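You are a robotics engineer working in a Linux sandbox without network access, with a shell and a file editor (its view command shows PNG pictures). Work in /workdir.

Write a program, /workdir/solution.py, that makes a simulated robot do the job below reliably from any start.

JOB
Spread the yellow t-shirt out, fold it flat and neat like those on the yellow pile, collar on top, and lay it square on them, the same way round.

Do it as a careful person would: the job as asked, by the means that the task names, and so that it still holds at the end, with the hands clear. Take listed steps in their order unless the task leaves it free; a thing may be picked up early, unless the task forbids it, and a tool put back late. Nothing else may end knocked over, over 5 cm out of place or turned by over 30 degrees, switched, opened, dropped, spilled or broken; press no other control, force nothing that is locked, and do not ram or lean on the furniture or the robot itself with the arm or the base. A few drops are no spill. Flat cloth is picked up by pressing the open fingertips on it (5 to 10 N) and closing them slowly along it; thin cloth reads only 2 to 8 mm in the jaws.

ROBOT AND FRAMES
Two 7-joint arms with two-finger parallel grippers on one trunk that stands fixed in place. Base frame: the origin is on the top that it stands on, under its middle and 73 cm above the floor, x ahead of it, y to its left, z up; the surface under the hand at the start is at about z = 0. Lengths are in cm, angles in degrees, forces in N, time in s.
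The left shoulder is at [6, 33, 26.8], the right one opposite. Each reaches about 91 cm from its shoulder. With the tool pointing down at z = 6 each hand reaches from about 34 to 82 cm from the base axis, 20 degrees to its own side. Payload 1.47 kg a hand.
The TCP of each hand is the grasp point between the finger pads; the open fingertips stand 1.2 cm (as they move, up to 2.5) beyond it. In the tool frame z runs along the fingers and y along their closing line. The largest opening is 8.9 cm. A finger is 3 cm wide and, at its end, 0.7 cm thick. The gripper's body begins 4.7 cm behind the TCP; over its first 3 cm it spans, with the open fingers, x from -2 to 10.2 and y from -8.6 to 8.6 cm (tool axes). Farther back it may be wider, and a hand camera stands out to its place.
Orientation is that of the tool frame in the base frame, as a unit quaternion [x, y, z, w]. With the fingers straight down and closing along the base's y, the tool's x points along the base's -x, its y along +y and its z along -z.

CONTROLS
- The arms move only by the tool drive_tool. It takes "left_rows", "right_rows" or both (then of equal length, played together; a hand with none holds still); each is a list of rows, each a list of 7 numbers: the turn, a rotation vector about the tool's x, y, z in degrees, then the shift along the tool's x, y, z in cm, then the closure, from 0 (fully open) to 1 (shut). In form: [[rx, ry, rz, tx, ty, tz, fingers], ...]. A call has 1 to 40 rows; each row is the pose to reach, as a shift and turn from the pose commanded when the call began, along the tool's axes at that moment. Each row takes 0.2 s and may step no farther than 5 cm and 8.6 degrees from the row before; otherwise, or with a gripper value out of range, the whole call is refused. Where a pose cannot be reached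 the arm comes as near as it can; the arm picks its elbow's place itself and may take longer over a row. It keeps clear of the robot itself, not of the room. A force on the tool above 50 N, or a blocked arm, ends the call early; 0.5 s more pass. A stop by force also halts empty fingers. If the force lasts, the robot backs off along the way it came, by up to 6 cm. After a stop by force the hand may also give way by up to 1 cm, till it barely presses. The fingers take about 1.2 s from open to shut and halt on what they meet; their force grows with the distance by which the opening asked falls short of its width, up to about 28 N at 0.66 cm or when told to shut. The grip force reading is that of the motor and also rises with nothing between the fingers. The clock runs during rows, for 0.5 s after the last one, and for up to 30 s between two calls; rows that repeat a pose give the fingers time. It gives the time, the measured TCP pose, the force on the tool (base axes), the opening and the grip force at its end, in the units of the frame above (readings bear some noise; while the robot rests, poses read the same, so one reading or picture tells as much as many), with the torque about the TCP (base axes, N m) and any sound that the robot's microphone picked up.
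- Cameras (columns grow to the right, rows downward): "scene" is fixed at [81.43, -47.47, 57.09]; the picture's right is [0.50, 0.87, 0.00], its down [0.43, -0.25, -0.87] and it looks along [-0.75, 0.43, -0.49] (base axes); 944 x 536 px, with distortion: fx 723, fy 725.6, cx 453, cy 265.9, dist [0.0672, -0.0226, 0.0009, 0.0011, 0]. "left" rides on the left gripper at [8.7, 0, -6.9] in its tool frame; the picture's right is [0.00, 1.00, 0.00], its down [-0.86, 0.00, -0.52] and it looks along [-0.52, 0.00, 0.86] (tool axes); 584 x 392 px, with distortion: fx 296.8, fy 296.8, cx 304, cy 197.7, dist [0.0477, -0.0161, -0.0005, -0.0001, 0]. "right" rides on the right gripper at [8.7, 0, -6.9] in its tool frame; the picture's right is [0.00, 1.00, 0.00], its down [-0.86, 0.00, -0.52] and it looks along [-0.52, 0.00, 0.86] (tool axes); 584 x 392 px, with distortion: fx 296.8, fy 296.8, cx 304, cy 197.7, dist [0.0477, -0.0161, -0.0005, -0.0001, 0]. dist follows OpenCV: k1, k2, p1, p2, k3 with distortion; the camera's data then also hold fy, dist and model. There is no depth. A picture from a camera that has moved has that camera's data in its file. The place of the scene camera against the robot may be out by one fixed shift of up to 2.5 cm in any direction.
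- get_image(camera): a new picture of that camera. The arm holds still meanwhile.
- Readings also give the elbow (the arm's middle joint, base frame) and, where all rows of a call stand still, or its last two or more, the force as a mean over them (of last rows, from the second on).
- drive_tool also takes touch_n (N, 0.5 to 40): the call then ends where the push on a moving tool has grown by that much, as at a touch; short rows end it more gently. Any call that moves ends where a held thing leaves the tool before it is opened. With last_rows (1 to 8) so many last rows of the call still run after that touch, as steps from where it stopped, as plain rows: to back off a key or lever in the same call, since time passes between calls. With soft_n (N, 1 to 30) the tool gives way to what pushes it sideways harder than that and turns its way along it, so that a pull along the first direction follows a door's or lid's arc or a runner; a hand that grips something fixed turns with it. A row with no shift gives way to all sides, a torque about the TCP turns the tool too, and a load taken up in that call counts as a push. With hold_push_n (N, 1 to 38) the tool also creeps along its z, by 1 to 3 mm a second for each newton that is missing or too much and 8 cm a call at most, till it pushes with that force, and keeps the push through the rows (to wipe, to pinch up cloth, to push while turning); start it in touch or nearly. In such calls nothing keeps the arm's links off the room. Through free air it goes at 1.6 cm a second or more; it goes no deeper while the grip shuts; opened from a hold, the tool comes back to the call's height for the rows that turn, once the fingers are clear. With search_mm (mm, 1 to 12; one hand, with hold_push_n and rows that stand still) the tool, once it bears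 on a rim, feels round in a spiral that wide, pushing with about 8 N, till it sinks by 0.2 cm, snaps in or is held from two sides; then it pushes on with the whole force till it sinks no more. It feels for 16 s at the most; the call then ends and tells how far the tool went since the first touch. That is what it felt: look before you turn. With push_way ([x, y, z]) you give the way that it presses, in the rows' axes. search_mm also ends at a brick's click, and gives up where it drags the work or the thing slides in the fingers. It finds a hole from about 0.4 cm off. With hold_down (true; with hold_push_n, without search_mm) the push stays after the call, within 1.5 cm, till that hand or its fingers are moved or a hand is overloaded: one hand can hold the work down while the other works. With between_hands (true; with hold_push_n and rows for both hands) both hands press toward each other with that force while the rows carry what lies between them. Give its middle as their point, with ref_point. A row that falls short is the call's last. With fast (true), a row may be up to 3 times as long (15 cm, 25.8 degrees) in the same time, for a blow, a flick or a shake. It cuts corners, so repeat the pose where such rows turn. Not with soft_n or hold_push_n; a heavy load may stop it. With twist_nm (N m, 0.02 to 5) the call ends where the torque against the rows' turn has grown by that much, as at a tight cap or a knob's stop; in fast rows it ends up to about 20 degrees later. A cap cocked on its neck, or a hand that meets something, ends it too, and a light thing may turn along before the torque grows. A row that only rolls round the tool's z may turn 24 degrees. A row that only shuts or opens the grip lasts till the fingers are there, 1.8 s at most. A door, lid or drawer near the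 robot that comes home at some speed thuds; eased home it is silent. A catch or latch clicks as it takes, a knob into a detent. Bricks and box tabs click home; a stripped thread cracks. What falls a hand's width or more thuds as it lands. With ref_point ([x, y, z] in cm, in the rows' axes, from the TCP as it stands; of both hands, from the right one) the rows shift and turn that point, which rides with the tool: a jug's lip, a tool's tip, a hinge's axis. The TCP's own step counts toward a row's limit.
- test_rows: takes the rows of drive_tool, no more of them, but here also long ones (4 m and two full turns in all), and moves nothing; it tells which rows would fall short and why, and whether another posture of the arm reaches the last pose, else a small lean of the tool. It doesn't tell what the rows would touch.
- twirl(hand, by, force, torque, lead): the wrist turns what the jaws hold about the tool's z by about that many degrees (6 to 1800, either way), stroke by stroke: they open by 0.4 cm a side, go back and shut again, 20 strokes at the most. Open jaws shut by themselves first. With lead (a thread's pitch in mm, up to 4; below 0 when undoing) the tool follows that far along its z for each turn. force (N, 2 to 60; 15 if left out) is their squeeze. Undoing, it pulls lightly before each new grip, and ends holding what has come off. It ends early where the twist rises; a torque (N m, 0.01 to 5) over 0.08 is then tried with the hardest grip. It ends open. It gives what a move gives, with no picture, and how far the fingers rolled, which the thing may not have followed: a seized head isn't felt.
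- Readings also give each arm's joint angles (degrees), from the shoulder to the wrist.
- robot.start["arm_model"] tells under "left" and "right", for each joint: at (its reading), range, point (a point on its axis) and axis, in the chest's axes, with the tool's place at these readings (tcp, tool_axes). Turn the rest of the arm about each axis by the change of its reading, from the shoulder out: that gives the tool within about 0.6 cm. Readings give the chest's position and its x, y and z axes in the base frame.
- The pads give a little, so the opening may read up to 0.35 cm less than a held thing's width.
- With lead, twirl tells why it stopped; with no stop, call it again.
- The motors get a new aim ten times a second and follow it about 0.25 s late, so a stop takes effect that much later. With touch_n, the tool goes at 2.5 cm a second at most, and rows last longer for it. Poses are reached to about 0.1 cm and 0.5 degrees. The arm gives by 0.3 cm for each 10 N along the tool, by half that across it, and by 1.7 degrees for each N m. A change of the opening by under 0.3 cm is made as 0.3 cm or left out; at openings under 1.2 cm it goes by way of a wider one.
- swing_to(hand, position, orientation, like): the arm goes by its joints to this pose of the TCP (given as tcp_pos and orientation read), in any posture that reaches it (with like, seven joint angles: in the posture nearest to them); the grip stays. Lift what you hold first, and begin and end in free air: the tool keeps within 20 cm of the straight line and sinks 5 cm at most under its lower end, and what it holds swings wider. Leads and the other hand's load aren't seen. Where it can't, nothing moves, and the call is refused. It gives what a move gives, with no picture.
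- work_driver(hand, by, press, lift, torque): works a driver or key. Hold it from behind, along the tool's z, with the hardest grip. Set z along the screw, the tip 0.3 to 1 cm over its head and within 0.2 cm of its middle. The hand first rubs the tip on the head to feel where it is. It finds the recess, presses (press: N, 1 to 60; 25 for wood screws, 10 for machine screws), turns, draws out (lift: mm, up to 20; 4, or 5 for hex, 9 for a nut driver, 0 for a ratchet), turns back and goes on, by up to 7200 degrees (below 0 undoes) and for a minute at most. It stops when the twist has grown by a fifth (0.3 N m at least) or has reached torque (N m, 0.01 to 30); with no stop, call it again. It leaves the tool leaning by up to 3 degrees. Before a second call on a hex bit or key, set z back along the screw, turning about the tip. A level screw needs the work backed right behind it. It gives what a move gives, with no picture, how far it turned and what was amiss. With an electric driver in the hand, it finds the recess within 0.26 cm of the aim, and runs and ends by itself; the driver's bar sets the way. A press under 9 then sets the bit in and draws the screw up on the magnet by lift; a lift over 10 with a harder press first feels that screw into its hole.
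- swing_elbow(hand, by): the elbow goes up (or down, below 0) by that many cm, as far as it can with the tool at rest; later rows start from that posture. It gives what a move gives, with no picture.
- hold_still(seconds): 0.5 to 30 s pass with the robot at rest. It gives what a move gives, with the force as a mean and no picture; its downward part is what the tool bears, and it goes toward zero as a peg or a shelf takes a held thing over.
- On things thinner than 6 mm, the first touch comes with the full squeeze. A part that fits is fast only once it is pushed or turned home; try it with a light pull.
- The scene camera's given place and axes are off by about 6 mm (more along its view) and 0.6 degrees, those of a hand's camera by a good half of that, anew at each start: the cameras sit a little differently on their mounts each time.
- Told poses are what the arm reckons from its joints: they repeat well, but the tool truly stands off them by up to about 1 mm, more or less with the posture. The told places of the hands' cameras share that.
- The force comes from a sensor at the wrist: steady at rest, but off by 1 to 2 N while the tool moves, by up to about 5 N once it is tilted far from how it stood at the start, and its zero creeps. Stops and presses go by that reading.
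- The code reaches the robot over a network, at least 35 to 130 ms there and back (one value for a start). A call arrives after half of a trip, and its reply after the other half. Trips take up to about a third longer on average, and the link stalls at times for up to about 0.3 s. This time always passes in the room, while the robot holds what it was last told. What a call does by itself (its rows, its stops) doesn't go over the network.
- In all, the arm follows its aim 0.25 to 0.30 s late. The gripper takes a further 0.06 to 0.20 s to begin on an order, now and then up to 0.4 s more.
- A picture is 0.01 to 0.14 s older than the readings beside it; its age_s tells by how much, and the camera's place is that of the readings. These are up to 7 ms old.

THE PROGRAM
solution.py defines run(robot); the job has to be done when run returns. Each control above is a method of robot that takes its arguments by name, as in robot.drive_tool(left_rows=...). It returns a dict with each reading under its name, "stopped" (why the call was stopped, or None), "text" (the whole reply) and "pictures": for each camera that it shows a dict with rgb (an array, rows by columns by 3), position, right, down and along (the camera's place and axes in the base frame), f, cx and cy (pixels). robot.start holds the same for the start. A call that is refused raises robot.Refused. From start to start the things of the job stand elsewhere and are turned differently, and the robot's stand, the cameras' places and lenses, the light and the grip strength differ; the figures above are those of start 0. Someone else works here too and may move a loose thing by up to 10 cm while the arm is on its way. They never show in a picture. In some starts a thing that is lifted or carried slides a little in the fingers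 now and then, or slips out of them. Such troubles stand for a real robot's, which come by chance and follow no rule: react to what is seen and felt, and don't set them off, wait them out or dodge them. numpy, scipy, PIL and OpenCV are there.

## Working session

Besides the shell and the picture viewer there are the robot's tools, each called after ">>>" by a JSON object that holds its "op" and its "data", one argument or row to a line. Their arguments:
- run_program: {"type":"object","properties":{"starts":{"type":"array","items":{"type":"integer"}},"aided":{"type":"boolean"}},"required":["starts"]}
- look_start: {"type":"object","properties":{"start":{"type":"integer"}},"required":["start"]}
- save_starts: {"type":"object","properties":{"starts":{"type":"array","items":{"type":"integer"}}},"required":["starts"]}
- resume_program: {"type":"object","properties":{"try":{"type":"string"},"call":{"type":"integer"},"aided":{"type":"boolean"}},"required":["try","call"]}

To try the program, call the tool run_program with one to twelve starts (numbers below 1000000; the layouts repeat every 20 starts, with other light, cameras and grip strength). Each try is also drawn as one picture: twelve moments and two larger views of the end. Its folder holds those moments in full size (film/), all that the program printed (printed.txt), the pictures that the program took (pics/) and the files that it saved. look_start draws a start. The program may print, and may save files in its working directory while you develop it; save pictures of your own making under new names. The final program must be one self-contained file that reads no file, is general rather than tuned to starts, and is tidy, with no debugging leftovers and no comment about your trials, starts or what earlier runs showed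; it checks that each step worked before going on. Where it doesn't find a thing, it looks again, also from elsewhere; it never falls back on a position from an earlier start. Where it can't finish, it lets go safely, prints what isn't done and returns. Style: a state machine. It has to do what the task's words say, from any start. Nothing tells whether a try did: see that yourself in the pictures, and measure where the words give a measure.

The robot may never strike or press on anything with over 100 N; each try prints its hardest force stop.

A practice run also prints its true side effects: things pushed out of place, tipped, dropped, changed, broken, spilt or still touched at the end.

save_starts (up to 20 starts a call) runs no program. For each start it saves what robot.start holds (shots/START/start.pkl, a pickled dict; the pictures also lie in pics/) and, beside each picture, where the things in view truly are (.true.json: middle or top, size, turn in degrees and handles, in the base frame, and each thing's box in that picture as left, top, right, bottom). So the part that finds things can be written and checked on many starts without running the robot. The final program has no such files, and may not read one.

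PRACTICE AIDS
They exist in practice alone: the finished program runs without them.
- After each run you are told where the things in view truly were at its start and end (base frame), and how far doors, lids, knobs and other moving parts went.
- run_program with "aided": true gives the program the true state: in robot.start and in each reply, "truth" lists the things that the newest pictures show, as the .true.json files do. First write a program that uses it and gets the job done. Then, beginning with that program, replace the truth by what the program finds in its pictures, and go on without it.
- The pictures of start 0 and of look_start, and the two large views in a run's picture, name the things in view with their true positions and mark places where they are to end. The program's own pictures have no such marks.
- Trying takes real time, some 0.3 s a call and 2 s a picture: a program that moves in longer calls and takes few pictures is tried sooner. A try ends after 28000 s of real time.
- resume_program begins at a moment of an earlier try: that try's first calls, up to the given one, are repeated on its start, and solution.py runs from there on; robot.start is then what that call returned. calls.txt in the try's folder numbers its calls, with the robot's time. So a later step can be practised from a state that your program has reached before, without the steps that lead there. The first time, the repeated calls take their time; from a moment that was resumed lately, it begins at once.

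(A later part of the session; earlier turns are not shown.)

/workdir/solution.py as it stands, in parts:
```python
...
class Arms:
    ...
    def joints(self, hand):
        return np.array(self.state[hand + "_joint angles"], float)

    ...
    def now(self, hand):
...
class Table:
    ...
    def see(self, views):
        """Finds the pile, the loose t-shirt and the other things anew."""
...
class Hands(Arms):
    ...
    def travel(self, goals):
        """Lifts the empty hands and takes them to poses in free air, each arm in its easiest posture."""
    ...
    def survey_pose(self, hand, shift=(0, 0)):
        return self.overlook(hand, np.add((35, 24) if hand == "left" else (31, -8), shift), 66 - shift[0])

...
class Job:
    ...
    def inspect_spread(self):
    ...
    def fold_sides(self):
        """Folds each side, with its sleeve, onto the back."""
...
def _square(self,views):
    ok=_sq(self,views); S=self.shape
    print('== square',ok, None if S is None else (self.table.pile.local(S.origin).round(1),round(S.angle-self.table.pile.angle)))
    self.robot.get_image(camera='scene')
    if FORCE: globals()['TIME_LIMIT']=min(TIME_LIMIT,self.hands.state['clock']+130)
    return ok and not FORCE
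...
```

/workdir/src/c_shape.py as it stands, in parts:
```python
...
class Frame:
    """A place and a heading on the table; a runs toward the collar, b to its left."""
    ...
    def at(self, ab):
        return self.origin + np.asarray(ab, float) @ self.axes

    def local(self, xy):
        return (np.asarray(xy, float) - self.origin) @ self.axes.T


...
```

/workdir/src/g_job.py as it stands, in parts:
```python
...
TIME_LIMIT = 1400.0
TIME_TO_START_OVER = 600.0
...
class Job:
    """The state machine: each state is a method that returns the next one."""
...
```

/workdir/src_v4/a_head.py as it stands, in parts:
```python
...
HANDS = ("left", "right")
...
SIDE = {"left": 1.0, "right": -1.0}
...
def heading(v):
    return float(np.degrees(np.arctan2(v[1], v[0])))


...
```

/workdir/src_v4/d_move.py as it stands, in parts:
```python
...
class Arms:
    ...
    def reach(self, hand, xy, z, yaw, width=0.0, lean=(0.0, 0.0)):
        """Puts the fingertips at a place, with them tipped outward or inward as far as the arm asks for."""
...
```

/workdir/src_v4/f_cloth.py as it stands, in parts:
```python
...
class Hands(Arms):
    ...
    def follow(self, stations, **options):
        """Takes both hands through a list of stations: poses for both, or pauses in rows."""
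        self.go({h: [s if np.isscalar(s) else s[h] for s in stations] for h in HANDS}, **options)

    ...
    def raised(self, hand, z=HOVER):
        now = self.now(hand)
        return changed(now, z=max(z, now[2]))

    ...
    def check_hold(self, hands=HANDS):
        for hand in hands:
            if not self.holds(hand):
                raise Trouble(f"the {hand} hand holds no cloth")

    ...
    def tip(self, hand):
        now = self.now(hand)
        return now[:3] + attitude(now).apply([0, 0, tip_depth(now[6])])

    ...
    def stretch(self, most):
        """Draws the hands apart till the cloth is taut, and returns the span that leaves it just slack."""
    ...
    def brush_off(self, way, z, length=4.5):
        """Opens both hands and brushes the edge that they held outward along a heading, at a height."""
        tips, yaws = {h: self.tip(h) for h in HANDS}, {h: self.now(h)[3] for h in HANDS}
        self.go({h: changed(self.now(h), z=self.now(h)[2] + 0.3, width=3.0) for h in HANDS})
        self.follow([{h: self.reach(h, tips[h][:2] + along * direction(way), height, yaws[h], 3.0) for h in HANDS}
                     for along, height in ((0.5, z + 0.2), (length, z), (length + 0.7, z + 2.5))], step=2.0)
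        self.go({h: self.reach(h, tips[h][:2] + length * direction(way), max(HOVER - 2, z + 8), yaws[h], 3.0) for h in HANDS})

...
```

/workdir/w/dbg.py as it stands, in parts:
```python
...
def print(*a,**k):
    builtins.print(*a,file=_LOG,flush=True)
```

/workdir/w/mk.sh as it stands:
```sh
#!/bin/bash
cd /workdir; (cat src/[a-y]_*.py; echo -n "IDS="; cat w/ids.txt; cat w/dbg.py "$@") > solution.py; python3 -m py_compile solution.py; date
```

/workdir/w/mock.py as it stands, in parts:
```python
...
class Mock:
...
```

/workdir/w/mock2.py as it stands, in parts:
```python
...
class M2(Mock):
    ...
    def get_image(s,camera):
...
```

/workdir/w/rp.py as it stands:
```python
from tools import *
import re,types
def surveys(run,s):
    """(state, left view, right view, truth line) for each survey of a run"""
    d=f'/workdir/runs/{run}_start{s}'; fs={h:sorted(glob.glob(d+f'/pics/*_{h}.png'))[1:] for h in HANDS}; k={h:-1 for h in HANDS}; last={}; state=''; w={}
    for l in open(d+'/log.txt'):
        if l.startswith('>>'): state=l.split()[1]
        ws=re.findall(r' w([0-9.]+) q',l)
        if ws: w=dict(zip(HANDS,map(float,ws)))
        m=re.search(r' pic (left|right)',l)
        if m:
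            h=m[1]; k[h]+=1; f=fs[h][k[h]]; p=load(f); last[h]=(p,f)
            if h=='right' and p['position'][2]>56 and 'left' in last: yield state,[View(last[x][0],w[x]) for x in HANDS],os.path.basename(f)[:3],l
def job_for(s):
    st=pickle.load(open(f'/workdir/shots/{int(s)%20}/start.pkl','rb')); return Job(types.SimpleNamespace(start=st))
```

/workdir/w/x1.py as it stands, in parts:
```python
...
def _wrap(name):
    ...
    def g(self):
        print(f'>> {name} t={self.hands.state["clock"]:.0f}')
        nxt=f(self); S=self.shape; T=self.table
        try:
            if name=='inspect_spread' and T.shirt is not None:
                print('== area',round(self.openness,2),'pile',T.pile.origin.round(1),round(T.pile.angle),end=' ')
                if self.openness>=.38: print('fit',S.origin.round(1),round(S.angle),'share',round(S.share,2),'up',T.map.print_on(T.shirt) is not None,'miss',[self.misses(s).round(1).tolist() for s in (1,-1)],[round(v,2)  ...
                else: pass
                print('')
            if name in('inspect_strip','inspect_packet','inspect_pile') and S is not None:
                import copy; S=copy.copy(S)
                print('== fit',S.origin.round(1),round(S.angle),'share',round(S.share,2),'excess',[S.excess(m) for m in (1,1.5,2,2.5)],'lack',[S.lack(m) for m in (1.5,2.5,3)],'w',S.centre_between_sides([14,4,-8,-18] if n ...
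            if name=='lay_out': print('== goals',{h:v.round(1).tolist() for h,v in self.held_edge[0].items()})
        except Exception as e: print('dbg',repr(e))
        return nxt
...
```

```bash
cd /workdir; cat > w/v.py <<'EOF'
def VARS(s): return dict(TIME_LIMIT=385, TIME_TO_START_OVER=2000, FORCE=s in (0,3,9,11,12), LAY={2:0,5:0,16:0,18:0,4:3,6:1,7:1,0:1,3:2,9:3,11:1,12:2}.get(s,1))
VAR=[(5,0,0),(8,2,0),(5,2,1),(8,0,1)]
def lay_out(self):
    global LAY
    hands = self.hands
    rise,extra,high=VAR[LAY%4]; print('== LAY',VAR[LAY%4])
    if FORCE: LAY+=1
    goals, yaws, most = self.held_edge
    line = Frame((goals["left"] + goals["right"]) / 2, heading(goals["left"] - goals["right"]) - 90)
    way = Frame(line.origin, line.angle - np.degrees(np.arctan(rise / most)))
    def edge(ahead, z, span):
        level = np.sqrt(span ** 2 - rise ** 2)
        return {h: hands.reach(h, way.at([ahead, SIDE[h] * level / 2]), z + SIDE[h] * rise / 2, yaws[h]) for h in HANDS}
    hands.follow([{h: hands.raised(h, 9) for h in HANDS}, edge(28, 49+2*high, min(hands.span() - 0.5, most)), 1])
    hands.check_hold()
    span = hands.stretch(most+extra); print('== span',round(span,1),round(most,1))
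    self.robot.get_image(camera='scene')
    down = {h: hands.reach(h, line.at([0, SIDE[h] * min(span,most) / 2]), 1.6, yaws[h]) for h in HANDS}
    mid=[edge(47,50,span),4,edge(46,44,span)] if high else [edge(47, 45.5, span), 4]
    hands.follow([*mid, edge(8.5, 6.5, span), down], step=4.2)
    hands.check_hold()
    self.last_grips = [hands.tip(h)[:2] for h in HANDS]
    hands.brush_off(line.angle + 165, 0.8, 3.5)
    return self.inspect_spread
Job.lay_out=lay_out; _wrap('lay_out')
_lf=Job.lies_flat; _sc=Job.side_cost; _st=Job.stalled
def _flat(self):
    ok=_lf(self); print('== flat',ok); return ok and not FORCE
Job.lies_flat=_flat
Job.side_cost=lambda self,side:_sc(self,side)+(3*side if FORCE and self.openness>.88 else 0)
_sq=Job.lies_square
def _square(self,views):
    ok=_sq(self,views); S=self.shape
    print('== square',ok, None if S is None else (self.table.pile.local(S.origin).round(1),round(S.angle-self.table.pile.angle)))
    self.robot.get_image(camera='scene')
    return ok
Job.lies_square=_square
EOF
sed -i "s/,'pile',T.pile.origin.round(1),round(T.pile.angle))$/,'neck',round(S.neck_offset(),1) if name=='inspect_strip' else 0)/" w/x1.py; grep -n "neck" w/x1.py | cut -c1-80; w/mk.sh w/x1.py w/v.py; cd w; sed -n 40,90p mock2.py | cut -c1-260; (INIT="(42,-10,95,1)" timeout 400 python3 -u mock2.py 7 2>&1 | tail -5); grep -v '^  #' log.txt | cut -c1-200
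```

```text
15:                print('== fit',S.origin.round(1),round(S.angle),'share',round
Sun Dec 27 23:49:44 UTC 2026
            t=(x-old)[:,:2]; tl=np.linalg.norm(t,axis=1)+1e-9; x[:,:2]-=t*(np.minimum(1,.8*np.minimum(pen,.06)/tl)*hit)[:,None]
            s.v=np.clip((x-old)/dt,-150,150); s.v[hit,2]=np.minimum(s.v[hit,2],0); s.x=x; s.land[x[:,2]>f+1.0]=s.t
class M2(Mock):
    def __init__(s,sid,init='heap'):
        super().__init__(sid); s.c=c=Cloth(); s.n=0; s.pressing=[]
        T={t['name']:t for t in sorted(s.things,key=lambda t:t['centre'][2])}
        for f in ('left','right'):
            for t in json.load(open(f'/workdir/shots/{sid}/pics/000_{f}.true.json'))['things']: T.setdefault(t['name'],t)
        s.T=T; p=T['folded yellow t-shirt']; s.pile=G['Frame'](p['centre'][:2],p['yaw']+90); s.cand=np.array(T['gift candle']['centre'][:2])
        c.floor=lambda x:np.clip(4+2*np.minimum(11-abs(s.pile.local(x[:,:2])[:,0]),9-abs(s.pile.local(x[:,:2])[:,1])),0,4)-np.clip(3*(x[:,0]-s.cand[0]-16),0,60)
        o=np.array(T['yellow t-shirt']['centre'][:2]); a,b=c.uv.T
        if init=='heap':
            s.heap=1
            tri=lambda u,p:abs((u+p/2)%(2*p)-p)-p/2
            c.x=np.c_[o[0]-tri(a-4,17)*-1*np.sign(tri(18,17))+np.maximum(a-19,0)*(b>0)*1.5,o[1]+tri(b,18),0*a+.1]
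        else:
            c.x=np.c_[G['Frame'](init[:2],init[2]).at(c.uv*[1,init[3]]),0*a]
    def setp(s,h,p,r,fresh=False):
        super().setp(h,p,r,fresh)
    def check(s):
        super().check(); c=s.c
        P={h:np.array(s.S[h+'_tcp_pos'])+Rot.from_quat(s.S[h+'_orientation']).apply([0,0,2.2]) for h in s.kin}; P0=getattr(s,'P',P); s.P=P
        for h in P:
            w=s.S[h+'_grip_width']; fl=c.floor(P[h][None])[0]
            s.S[h+'_ft_force']=[0,0,7. if P[h][2]<fl+.75 and fl>=0 else 0.]
            if w>1: c.grip.pop(h,None); s.__dict__['sh'+h]=False
            elif not s.__dict__.get('sh'+h):
                s.__dict__['sh'+h]=True; d=np.linalg.norm(c.x-P[h],axis=1); idx=np.argsort(d)[:(d<1.9).sum()]
                if len(idx) and getattr(s,'heap',0): s.heap=0; idx=np.argsort(np.linalg.norm(c.uv-[21,4.8],axis=1))[:3]; c.x[idx]=P[h]+(c.x[idx]-c.x[idx[0]])
                if len(idx): c.grip[h]=(idx,(c.x[idx]-P[h])*[.5,.5,0]); print('   grip',h,c.uv[idx[0]].round(),len(idx))
            if s.pressing and h in s.pressing and h not in c.grip:
                d=np.linalg.norm((c.x-P[h])[:,:2],axis=1); idx=np.argsort(d)[:(d<2).sum()]
                if len(idx): c.grip[h]=(idx,c.x[idx]-P[h])
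            if w<1 and h not in c.grip: s.S[h+'_grip_width']=0.0
        c.step(P0,P)
        for k in (0,9,18):
            if (np.linalg.norm(c.x-[s.cand[0]-k,s.cand[1],1],axis=1)<3.3).any() and c.grip: print('   !!cloth at obstacle',k)
    def taut(s):
        g=s.c.grip
        return len(g)==2 and np.linalg.norm(s.P['left']-s.P['right'])>np.linalg.norm(s.c.uv[g['left'][0][0]]-s.c.uv[g['right'][0][0]])
    def drive_tool(s,**kw):
        s.pressing=[h for h in s.kin if h+'_rows' in kw] if kw.get('hold_push_n') else []
        o=super().drive_tool(**kw); s.check(); s.check()
        for h in s.pressing: s.c.grip.pop(h,None)
        s.pressing=[]; return o
    def get_image(s,camera):
        d=dict(s.start['pictures'][camera]); c=s.c
        if camera!='scene':
            r=Rot.from_quat(s.S[camera+'_orientation'])
            d.update(position=np.array(s.S[camera+'_tcp_pos'])+r.apply([8.7,0,-6.9]),right=r.apply([0,1,0]),down=r.apply([-.857,0,-.516]),along=r.apply([-.516,0,.857]))
        cam=Cam(d); im=np.zeros_like(d['rgb']); im[:]=(170,120,80); V=G['View'](d)
   grip right [-20.  13.] 1
>> lay_diagonal t=378
>> give_up t=386
Not done: the t-shirt is not spread out.
clock 391.4
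```

```bash
cd /workdir/w; grep -v '^  #' log.txt | cut -c1-170 | head -50
```

```text
(no output)
```

```bash
cd /workdir/w; tail -22 mock2.py | cut -c1-220; cat > v15.py <<'EOF'
# dry check of smooth_hem / fold_sides / lay_out on a real survey with the kinematic mock
from rp import *
import mock
G={}; exec(compile(open('/workdir/solution.py').read(),'solution.py','exec'),G); G['print']=print; G.update(G['VARS'](5))
for s in (25,22):
    R=mock.Mock(s%20); J=G['Job'](R)
    for i,(st,V,n,l) in enumerate(surveys('026',s)):
        J.table.see(V)
        if i==2: break
    J.hands.travel({h:J.hands.survey_pose(h) for h in HANDS})
    J.look=lambda:None
    nxt=J.inspect_spread(); print(nxt.__name__); nxt(); print(J.hands.now('right'),J.hands.joints('right'))
    J.hands.fold=lambda e,t,*a:print(e,t,a); J.fold_sides()
EOF
python3 v15.py 2>&1 | tail -30
```

```text
            cv2.fillPoly(im,[np.clip(V.project(np.c_[Q,np.full(len(Q),z)]),-5000,5000).round().astype(np.int32)],col)
        cx,cy=s.cand; ring=lambda r,a1=6.3:r*np.c_[np.cos(np.arange(0,a1,.3)-1.5),np.sin(np.arange(0,a1,.3)-1.5)]
        fill([(cx-66,cy-36),(cx+16,cy-36),(cx+16,cy+84),(cx-66,cy+84)],0,(110,150,200))
        for k in (0,9,18): fill(s.cand-[k,0]+ring(3),1,(200,110,60))
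        fill(s.pile.at(PK),4,(225,195,70)); cols=((7.5,(230,90,60)),(5.5,(120,200,60)),(3.8,(140,90,200)),(2,(225,195,70)))
        for r,col in cols: fill(s.pile.at(ring(r,3.2)+[-8.5,0]),4,col)
        px=np.clip(V.project(c.x),-5000,5000).round().astype(np.int32); X=c.x[c.tri]; nz=np.cross(X[:,1]-X[:,0],X[:,2]-X[:,0])[:,2]
        U=c.uv[c.tri]; u1,u2=U[:,1]-U[:,0],U[:,2]-U[:,0]; sg=np.sign(u1[:,0]*u2[:,1]-u1[:,1]*u2[:,0])
        for i in np.argsort(c.land[c.tri].mean(1)):
            col=(225,195,70) if nz[i]*sg[i]>0 else (205,180,60); m=U[i].mean(0)
            if nz[i]*sg[i]>0 and m[0]>2:
                for r,k in cols:
                    if np.linalg.norm(m-[2.4,0])<r: col=k
            cv2.fillConvexPoly(im,px[c.tri[i]],col)
        d['rgb']=im; s.n+=1
        if camera!='scene': cv2.imwrite(f'/tmp/mock/{s.n:03d}.png',V.onto(im,.3)[30:330,40:460,::-1])
        o=s.out(); o['pictures']={camera:d}; return o
if __name__=='__main__':
    os.system('rm -rf /tmp/mock; mkdir /tmp/mock'); G['print']=lambda *a,**k:None if str(a[0]).startswith('  #') and not os.environ.get('V') else print(*a)
    init=eval(os.environ.get('INIT',"'heap'"))
    for sid in map(int,sys.argv[1:]):
        m=M2(sid,init); G['run'](m); print('clock',m.S['clock'])
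>> inspect_spread t=2
== area 0.97 pile [28.8 24.5] -3 fit [ 43.2 -10.4] 97 share 0.74 up False miss [[0.5, 0.7], [1.8, 3.6]] [0.89, 0.6] ok True
smooth_hem
>> smooth_hem t=2
[  60.3  -29.1   15.  -115.2    0.     0.     0. ] [  4.1  18.6  -0.  106.3   0.   55.1 119.3]
>> fold_sides t=8
{'left': array([68.4,  3.2]), 'right': array([ 58.9, -27. ])} {'left': array([34.7,  1.8]), 'right': array([ 45. , -27.6])} (186.899103364781, 2, 3.4, 0.9, 12.0)
{'left': array([17.5, -3.5]), 'right': array([ 29.2, -31.7])} {'left': array([50.7, -2.1]), 'right': array([ 43. , -31.1])} (6.899103364781013, 2, 3.4, 1.1, 12.0)
>> inspect_spread t=2
== area 0.89 pile [28.3 24.1] 22 fit [ 43.8 -11.2] 93 share 0.53 up False miss [[0.5, 3.0], [1.4, 7.0]] [0.63, 0.44] ok False
smooth_hem
>> smooth_hem t=2
[ 59.6 -31.   15.   41.7   0.   -0.    0. ] [  2.2  17.1  -0.  108.3   0.   54.5 -39.5]
>> fold_sides t=9
{'left': array([68. , -1.2]), 'right': array([ 57.6, -25. ])} {'left': array([36.7, -1.4]), 'right': array([ 45.7, -25.1])} (183.05743988255682, 2, 3.4, 0.9, 12.0)
{'left': array([18.4, -2.3]), 'right': array([ 30.4, -30.4])} {'left': array([51.8, -2.1]), 'right': array([ 42.3, -30.3])} (3.057439882556821, 2, 3.4, 1.1, 12.0)
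```

>>> {"op": "run_program", "data": {
  "starts": [22,25,36,38,44,46,47,40,43,49,51,52],
  "aided": true
}}

```text
start 22: the program ran to its end; ended at 321 s after 143 calls; force stops 0; side effects: none; picture: runs/027_start22/film.png
truly, at the start (base frame, cm): yellow t-shirt middle [34.2, -12.3, 2.8], its own corners (two of the hem, then the upper outer ends) [[30.3, -15.7, 0.2], [31.8, -9.7, 0.2], [27.8, -8.0, 1.0], [36.2, -18.9, 0.1]], the middle of its top edge [39.9, -9.8, 1.5], 20% lying open; candle tin lid middle [38.0, -44.0, 0.7], turned -90.0 degrees; gift candle tin middle [47.0, -44.0, 2.3], turned -90.0 degrees; gift candle middle [56.0, -44.0, 1.8], turned -90.0 degrees; leaf cloth middle [28.4, -61.2, 2.1], its own corners [[18.5, -60.0, 1.0], [27.3, -57.9, 0.1], [43.9, -54.9, 1.0], [28.4, -72.2, 0.2]], 28% lying open; folded yellow t-shirt middle [28.4, 24.1, 3.1], turned -69.0 degrees; folded yellow t-shirt middle [28.7, 23.4, 1.0], turned -72.0 degrees; pink gift tray middle [58.0, -62.5, 1.5], turned -90.0 degrees
truly, at the end (base frame, cm): yellow t-shirt middle [27.1, 24.4, 5.4], its own corners (two of the hem, then the upper outer ends) [[36.4, 28.8, 5.7], [38.3, 25.7, 5.1], [24.9, 23.7, 4.7], [31.1, 20.6, 5.4]], the middle of its top edge [36.8, 28.7, 6.1], 26% lying open; candle tin lid middle [38.0, -44.0, 0.7], turned -90.0 degrees; leaf cloth middle [28.4, -61.2, 2.1], its own corners [[18.5, -60.0, 1.0], [27.3, -57.9, 0.1], [43.9, -54.9, 1.0], [28.4, -72.2, 0.2]], 28% lying open; gift candle tin middle [47.0, -44.0, 2.3], turned -90.0 degrees

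start 25: the program ran to its end; ended at 421 s after 150 calls; force stops 0; side effects: none; picture: runs/027_start25/film.png
truly, at the start (base frame, cm): yellow t-shirt middle [36.3, -20.3, 2.8], its own corners (two of the hem, then the upper outer ends) [[32.6, -23.9, 0.2], [33.8, -17.9, 0.2], [29.7, -16.4, 1.0], [38.7, -26.8, 0.1]], the middle of its top edge [41.9, -17.5, 1.5], 20% lying open; candle tin lid middle [38.0, -44.0, 0.7], turned -90.0 degrees; gift candle tin middle [47.0, -44.0, 2.3], turned -90.0 degrees; leaf cloth middle [28.4, -61.2, 2.1], its own corners [[18.5, -60.0, 1.0], [27.3, -57.9, 0.1], [43.9, -54.9, 1.0], [28.4, -72.2, 0.2]], 28% lying open; gift candle middle [56.0, -44.0, 1.8], turned -90.0 degrees
truly, at the end (base frame, cm): yellow t-shirt middle [38.5, -13.1, 1.3], its own corners (two of the hem, then the upper outer ends) [[18.0, -3.1, 0.6], [44.9, -7.6, 1.7], [37.3, -31.4, 1.9], [48.2, 0.6, 0.1]], the middle of its top edge [51.5, -19.6, 0.2], 45% lying open

start 36: the program ran to its end; ended at 324 s after 144 calls; force stops 0; side effects: none; picture: runs/027_start36/film.png
truly, at the start (base frame, cm): yellow t-shirt middle [32.1, -12.8, 2.8], its own corners (two of the hem, then the upper outer ends) [[28.0, -15.9, 0.2], [29.8, -10.1, 0.2], [26.0, -8.1, 1.0], [33.7, -19.5, 0.1]], the middle of its top edge [37.9, -10.7, 1.6], 20% lying open; candle tin lid middle [38.0, -44.0, 0.7], turned -90.0 degrees; gift candle tin middle [47.0, -44.0, 2.3], turned -90.0 degrees; folded yellow t-shirt middle [28.2, 20.3, 3.1], turned -72.0 degrees; gift candle middle [56.0, -44.0, 1.8], turned -90.0 degrees; folded yellow t-shirt middle [28.5, 19.9, 1.0], turned -75.0 degrees
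truly, at the end (base frame, cm): yellow t-shirt middle [28.0, 19.6, 5.3], its own corners (two of the hem, then the upper outer ends) [[37.4, 23.8, 5.5], [40.1, 19.8, 5.3], [25.3, 20.0, 4.7], [32.0, 14.6, 5.5]], the middle of its top edge [37.5, 24.1, 5.8], 26% lying open; candle tin lid middle [38.0, -44.0, 0.7], turned -90.0 degrees; leaf cloth middle [28.4, -61.2, 2.1], its own corners [[18.4, -60.0, 1.0], [27.3, -57.9, 0.1], [43.9, -54.9, 1.0], [28.4, -72.2, 0.2]], 28% lying open; gift candle tin middle [47.0, -44.0, 2.3], turned -90.0 degrees; pink gift tray middle [58.0, -62.5, 1.5], turned -90.0 degrees

start 38: the program ran to its end; ended at 339 s after 142 calls; force stops 0; side effects: none; picture: runs/027_start38/film.png
truly, at the start (base frame, cm): yellow t-shirt middle [31.3, -16.0, 2.8], its own corners (two of the hem, then the upper outer ends) [[27.1, -19.0, 0.2], [29.1, -13.2, 0.2], [25.3, -11.2, 1.0], [32.7, -22.7, 0.1]], the middle of its top edge [37.2, -14.0, 1.5], 20% lying open; candle tin lid middle [38.0, -44.0, 0.7], turned -90.0 degrees; gift candle tin middle [47.0, -44.0, 2.3], turned -90.0 degrees; leaf cloth middle [28.4, -61.2, 2.1], its own corners [[18.4, -60.0, 1.0], [27.3, -57.9, 0.1], [43.9, -54.9, 1.0], [28.4, -72.2, 0.2]], 28% lying open; folded yellow t-shirt middle [31.3, 21.9, 3.1], turned -83.0 degrees; gift candle middle [56.0, -44.0, 1.8], turned -90.0 degrees; folded yellow t-shirt middle [31.5, 21.5, 1.0], turned -86.0 degrees; pink gift tray middle [58.0, -62.5, 1.5], turned -90.0 degrees
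truly, at the end (base frame, cm): yellow t-shirt middle [30.2, 21.5, 5.3], its own corners (two of the hem, then the upper outer ends) [[40.5, 24.4, 5.2], [41.3, 20.5, 5.0], [28.5, 20.1, 4.6], [33.5, 15.6, 5.5]], the middle of its top edge [40.4, 24.0, 5.4], 26% lying open; candle tin lid middle [38.0, -44.0, 0.7], turned -90.0 degrees; leaf cloth middle [28.4, -61.2, 2.1], its own corners [[18.4, -60.0, 1.0], [27.3, -57.9, 0.1], [43.9, -54.9, 1.0], [28.4, -72.2, 0.2]], 28% lying open; gift candle tin middle [47.0, -44.0, 2.3], turned -90.0 degrees

start 44: the program ran to its end; ended at 394 s after 146 calls; force stops 0; side effects: none; picture: runs/027_start44/film.png
truly, at the start (base frame, cm): yellow t-shirt middle [27.0, -12.8, 2.8], its own corners (two of the hem, then the upper outer ends) [[23.3, -16.4, 0.2], [24.5, -10.4, 0.2], [20.4, -9.0, 1.0], [29.5, -19.3, 0.1]], the middle of its top edge [32.5, -10.0, 1.5], 20% lying open; gift candle tin middle [37.0, -44.0, 2.3], turned -90.0 degrees; candle tin lid middle [28.0, -44.0, 0.7], turned -90.0 degrees; gift candle middle [46.0, -44.0, 1.8], turned -90.0 degrees; folded yellow t-shirt middle [22.7, 15.5, 3.1], turned -101.0 degrees; folded yellow t-shirt middle [22.3, 14.4, 1.0], turned -104.0 degrees
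truly, at the end (base frame, cm): yellow t-shirt middle [37.1, -8.6, 0.7], its own corners (two of the hem, then the upper outer ends) [[57.9, -9.8, 1.0], [58.8, -12.5, 1.7], [29.2, 1.2, 2.3], [24.7, -12.8, 1.2]], the middle of its top edge [18.0, -6.6, 0.3], 47% lying open

start 46: the program ran to its end; ended at 340 s after 146 calls; force stops 0; side effects: none; picture: runs/027_start46/film.png
truly, at the start (base frame, cm): yellow t-shirt middle [31.7, -18.8, 2.8], its own corners (two of the hem, then the upper outer ends) [[27.5, -21.8, 0.2], [29.5, -16.0, 0.2], [25.7, -14.0, 1.0], [33.1, -25.5, 0.1]], the middle of its top edge [37.6, -16.8, 1.6], 20% lying open; leaf cloth middle [28.4, -61.2, 2.1], its own corners [[18.5, -60.0, 1.0], [27.3, -57.9, 0.1], [43.9, -54.9, 1.0], [28.4, -72.2, 0.2]], 28% lying open; candle tin lid middle [38.0, -44.0, 0.7], turned -90.0 degrees; gift candle tin middle [47.0, -44.0, 2.3], turned -90.0 degrees; folded yellow t-shirt middle [29.6, 24.0, 3.1], turned -101.0 degrees; folded yellow t-shirt middle [29.3, 22.8, 1.0], turned -103.0 degrees; gift candle middle [56.0, -44.0, 1.8], turned -90.0 degrees
truly, at the end (base frame, cm): yellow t-shirt middle [28.0, 26.2, 5.8], its own corners (two of the hem, then the upper outer ends) [[37.5, 25.4, 4.3], [26.7, 31.8, 4.3], [27.7, 23.7, 6.0], [27.8, 20.9, 5.4]], the middle of its top edge [38.3, 21.6, 4.3], 25% lying open; candle tin lid middle [38.0, -44.0, 0.7], turned -90.0 degrees; leaf cloth middle [28.4, -61.2, 2.1], its own corners [[18.5, -60.0, 1.0], [27.3, -57.9, 0.1], [43.9, -54.9, 1.0], [28.4, -72.2, 0.2]], 28% lying open; gift candle tin middle [47.0, -44.0, 2.3], turned -90.0 degrees

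start 47: the program ran to its end; ended at 303 s after 137 calls; force stops 0; side effects: none; picture: runs/027_start47/film.png
truly, at the start (base frame, cm): yellow t-shirt middle [37.1, -19.4, 2.8], its own corners (two of the hem, then the upper outer ends) [[33.3, -23.0, 0.2], [34.6, -16.9, 0.2], [30.5, -15.4, 1.0], [39.4, -25.9, 0.1]], the middle of its top edge [42.7, -16.7, 1.5], 20% lying open; candle tin lid middle [38.0, -44.0, 0.7], turned -90.0 degrees; leaf cloth middle [28.4, -61.2, 2.1], its own corners [[18.4, -60.0, 1.0], [27.3, -57.9, 0.1], [43.9, -54.9, 1.0], [28.4, -72.2, 0.2]], 28% lying open; gift candle tin middle [47.0, -44.0, 2.3], turned -90.0 degrees; gift candle middle [56.0, -44.0, 1.8], turned -90.0 degrees; pink gift tray middle [58.0, -62.5, 1.5], turned -90.0 degrees
truly, at the end (base frame, cm): yellow t-shirt middle [27.4, 26.1, 5.4], its own corners (two of the hem, then the upper outer ends) [[36.0, 29.8, 5.1], [37.5, 25.1, 4.9], [28.9, 29.5, 5.7], [30.0, 21.7, 5.4]], the middle of its top edge [36.9, 24.8, 5.3], 26% lying open; candle tin lid middle [38.0, -44.0, 0.7], turned -90.0 degrees; leaf cloth middle [28.4, -61.2, 2.1], its own corners [[18.4, -60.0, 1.0], [27.3, -57.9, 0.1], [43.9, -54.9, 1.0], [28.4, -72.2, 0.2]], 28% lying open; gift candle tin middle [47.0, -44.0, 2.3], turned -90.0 degrees

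start 40: the program ran to its end; ended at 357 s after 154 calls; force stops 0; side effects: none; picture: runs/027_start40/film.png
truly, at the start (base frame, cm): yellow t-shirt middle [29.6, -20.0, 2.8], its own corners (two of the hem, then the upper outer ends) [[25.3, -22.8, 0.2], [27.6, -17.1, 0.2], [23.9, -14.9, 1.0], [30.8, -26.7, 0.1]], the middle of its top edge [35.6, -18.2, 1.5], 21% lying open; candle tin lid middle [38.0, -44.0, 0.7], turned -90.0 degrees; gift candle tin middle [47.0, -44.0, 2.3], turned -90.0 degrees; gift candle middle [56.0, -44.0, 1.8], turned -90.0 degrees; leaf cloth middle [28.4, -61.2, 2.1], its own corners [[18.5, -60.0, 1.0], [27.3, -57.9, 0.1], [43.9, -54.9, 1.0], [28.4, -72.2, 0.2]], 28% lying open; pink gift tray middle [58.0, -62.5, 1.5], turned -90.0 degrees; folded yellow t-shirt middle [30.4, 26.4, 3.1], turned -82.0 degrees; folded yellow t-shirt middle [30.6, 26.1, 1.0], turned -84.0 degrees
truly, at the end (base frame, cm): yellow t-shirt middle [30.2, 25.8, 5.4], its own corners (two of the hem, then the upper outer ends) [[38.5, 29.3, 5.4], [40.7, 26.9, 5.0], [29.7, 30.7, 5.1], [34.2, 20.9, 5.5]], the middle of its top edge [40.9, 25.5, 5.2], 24% lying open; candle tin lid middle [38.0, -44.0, 0.7], turned -90.0 degrees; leaf cloth middle [28.4, -61.2, 2.1], its own corners [[18.5, -60.0, 1.0], [27.3, -57.9, 0.1], [43.9, -54.9, 1.0], [28.4, -72.2, 0.2]], 28% lying open; gift candle tin middle [47.0, -44.0, 2.3], turned -90.0 degrees

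start 43: the program ran to its end; ended at 309 s after 139 calls; force stops 0; side effects: none; picture: runs/027_start43/film.png
truly, at the start (base frame, cm): yellow t-shirt middle [29.9, -13.6, 2.8], its own corners (two of the hem, then the upper outer ends) [[25.7, -16.4, 0.2], [27.9, -10.7, 0.2], [24.1, -8.6, 1.0], [31.2, -20.3, 0.1]], the middle of its top edge [35.9, -11.8, 1.5], 20% lying open; gift candle tin middle [47.0, -44.0, 2.3], turned -90.0 degrees; candle tin lid middle [38.0, -44.0, 0.7], turned -90.0 degrees; gift candle middle [56.0, -44.0, 1.8], turned -90.0 degrees; folded yellow t-shirt middle [28.8, 19.9, 3.1], turned -94.0 degrees; leaf cloth middle [28.4, -61.2, 2.1], its own corners [[18.5, -60.0, 1.0], [27.3, -57.9, 0.1], [43.9, -54.9, 1.0], [28.4, -72.2, 0.2]], 28% lying open; folded yellow t-shirt middle [28.6, 18.6, 1.0], turned -97.0 degrees; pink gift tray middle [58.0, -62.5, 1.5], turned -90.0 degrees
truly, at the end (base frame, cm): yellow t-shirt middle [27.5, 21.4, 5.3], its own corners (two of the hem, then the upper outer ends) [[38.2, 22.8, 5.2], [38.5, 17.5, 4.9], [25.0, 23.9, 5.0], [29.9, 15.3, 5.5]], the middle of its top edge [38.0, 21.6, 5.2], 26% lying open; candle tin lid middle [38.0, -44.0, 0.7], turned -90.0 degrees; leaf cloth middle [28.4, -61.2, 2.1], its own corners [[18.5, -60.0, 1.0], [27.3, -57.9, 0.1], [43.9, -54.9, 1.0], [28.4, -72.2, 0.2]], 28% lying open; gift candle tin middle [47.0, -44.0, 2.3], turned -90.0 degrees; pink gift tray middle [58.0, -62.5, 1.5], turned -90.0 degrees

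start 49: the program ran to its end; ended at 326 s after 146 calls; force stops 0; side effects: none; picture: runs/027_start49/film.png
truly, at the start (base frame, cm): yellow t-shirt middle [36.0, -20.0, 2.8], its own corners (two of the hem, then the upper outer ends) [[32.2, -23.5, 0.2], [33.5, -17.5, 0.2], [29.5, -16.0, 1.0], [38.3, -26.5, 0.1]], the middle of its top edge [41.6, -17.3, 1.5], 20% lying open; leaf cloth middle [28.4, -61.2, 2.1], its own corners [[18.4, -60.0, 1.0], [27.3, -57.9, 0.1], [43.9, -54.9, 1.0], [28.4, -72.2, 0.2]], 28% lying open; candle tin lid middle [38.0, -44.0, 0.7], turned -90.0 degrees; gift candle tin middle [47.0, -44.0, 2.3], turned -90.0 degrees; folded yellow t-shirt middle [31.1, 20.5, 3.1], turned -95.0 degrees; folded yellow t-shirt middle [30.9, 19.3, 1.0], turned -97.0 degrees; gift candle middle [56.0, -44.0, 1.8], turned -90.0 degrees; pink gift tray middle [58.0, -62.5, 1.5], turned -90.0 degrees
truly, at the end (base frame, cm): yellow t-shirt middle [29.5, 21.3, 5.3], its own corners (two of the hem, then the upper outer ends) [[39.3, 21.9, 5.2], [39.5, 16.8, 5.0], [28.6, 24.9, 5.0], [32.7, 15.4, 5.5]], the middle of its top edge [40.2, 20.4, 4.7], 27% lying open; candle tin lid middle [38.0, -44.0, 0.7], turned -90.0 degrees; leaf cloth middle [28.4, -61.2, 2.1], its own corners [[18.4, -60.0, 1.0], [27.3, -57.9, 0.1], [43.9, -54.9, 1.0], [28.4, -72.2, 0.2]], 28% lying open; gift candle tin middle [47.0, -44.0, 2.3], turned -90.0 degrees; gift candle middle [56.0, -44.0, 1.8], turned -90.0 degrees; pink gift tray middle [58.0, -62.5, 1.5], turned -90.0 degrees

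start 51: the program ran to its end; ended at 352 s after 152 calls; force stops 0; side effects: none; picture: runs/027_start51/film.png
truly, at the start (base frame, cm): yellow t-shirt middle [35.0, -16.5, 2.8], its own corners (two of the hem, then the upper outer ends) [[31.3, -20.1, 0.2], [32.5, -14.1, 0.2], [28.4, -12.6, 1.0], [37.4, -23.0, 0.1]], the middle of its top edge [40.5, -13.7, 1.5], 20% lying open; candle tin lid middle [38.0, -44.0, 0.7], turned -90.0 degrees; gift candle tin middle [47.0, -44.0, 2.3], turned -90.0 degrees; leaf cloth middle [28.4, -61.2, 2.1], its own corners [[18.4, -60.0, 1.0], [27.3, -57.9, 0.1], [43.9, -54.9, 1.0], [28.4, -72.2, 0.2]], 28% lying open; gift candle middle [56.0, -44.0, 1.8], turned -90.0 degrees
truly, at the end (base frame, cm): yellow t-shirt middle [26.9, 29.2, 5.8], its own corners (two of the hem, then the upper outer ends) [[36.3, 27.0, 4.3], [27.8, 35.4, 1.8], [23.3, 24.3, 5.3], [27.7, 26.7, 4.3]], the middle of its top edge [36.0, 23.3, 4.3], 26% lying open

start 52: the program ran to its end; ended at 400 s after 145 calls; force stops 0; side effects: none; picture: runs/027_start52/film.png
truly, at the start (base frame, cm): yellow t-shirt middle [30.8, -11.5, 2.8], its own corners (two of the hem, then the upper outer ends) [[26.6, -14.4, 0.2], [28.8, -8.6, 0.2], [25.0, -6.5, 1.0], [32.1, -18.2, 0.1]], the middle of its top edge [36.8, -9.6, 1.5], 20% lying open; gift candle tin middle [47.0, -44.0, 2.3], turned -90.0 degrees; candle tin lid middle [38.0, -44.0, 0.7], turned -90.0 degrees; gift candle middle [56.0, -44.0, 1.8], turned -90.0 degrees; leaf cloth middle [28.4, -61.2, 2.1], its own corners [[18.5, -60.0, 1.0], [27.3, -57.9, 0.1], [43.9, -54.9, 1.0], [28.4, -72.2, 0.2]], 28% lying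 open; pink gift tray middle [58.0, -62.5, 1.5], turned -90.0 degrees; folded yellow t-shirt middle [30.5, 25.4, 3.1], turned -77.0 degrees
truly, at the end (base frame, cm): yellow t-shirt middle [43.2, -9.9, 0.7], its own corners (two of the hem, then the upper outer ends) [[31.7, -33.1, 0.3], [57.4, -26.7, 0.2], [63.6, -0.5, 0.1], [18.7, -0.8, 0.4]], the middle of its top edge [43.9, 4.7, 0.2], 78% lying open
```

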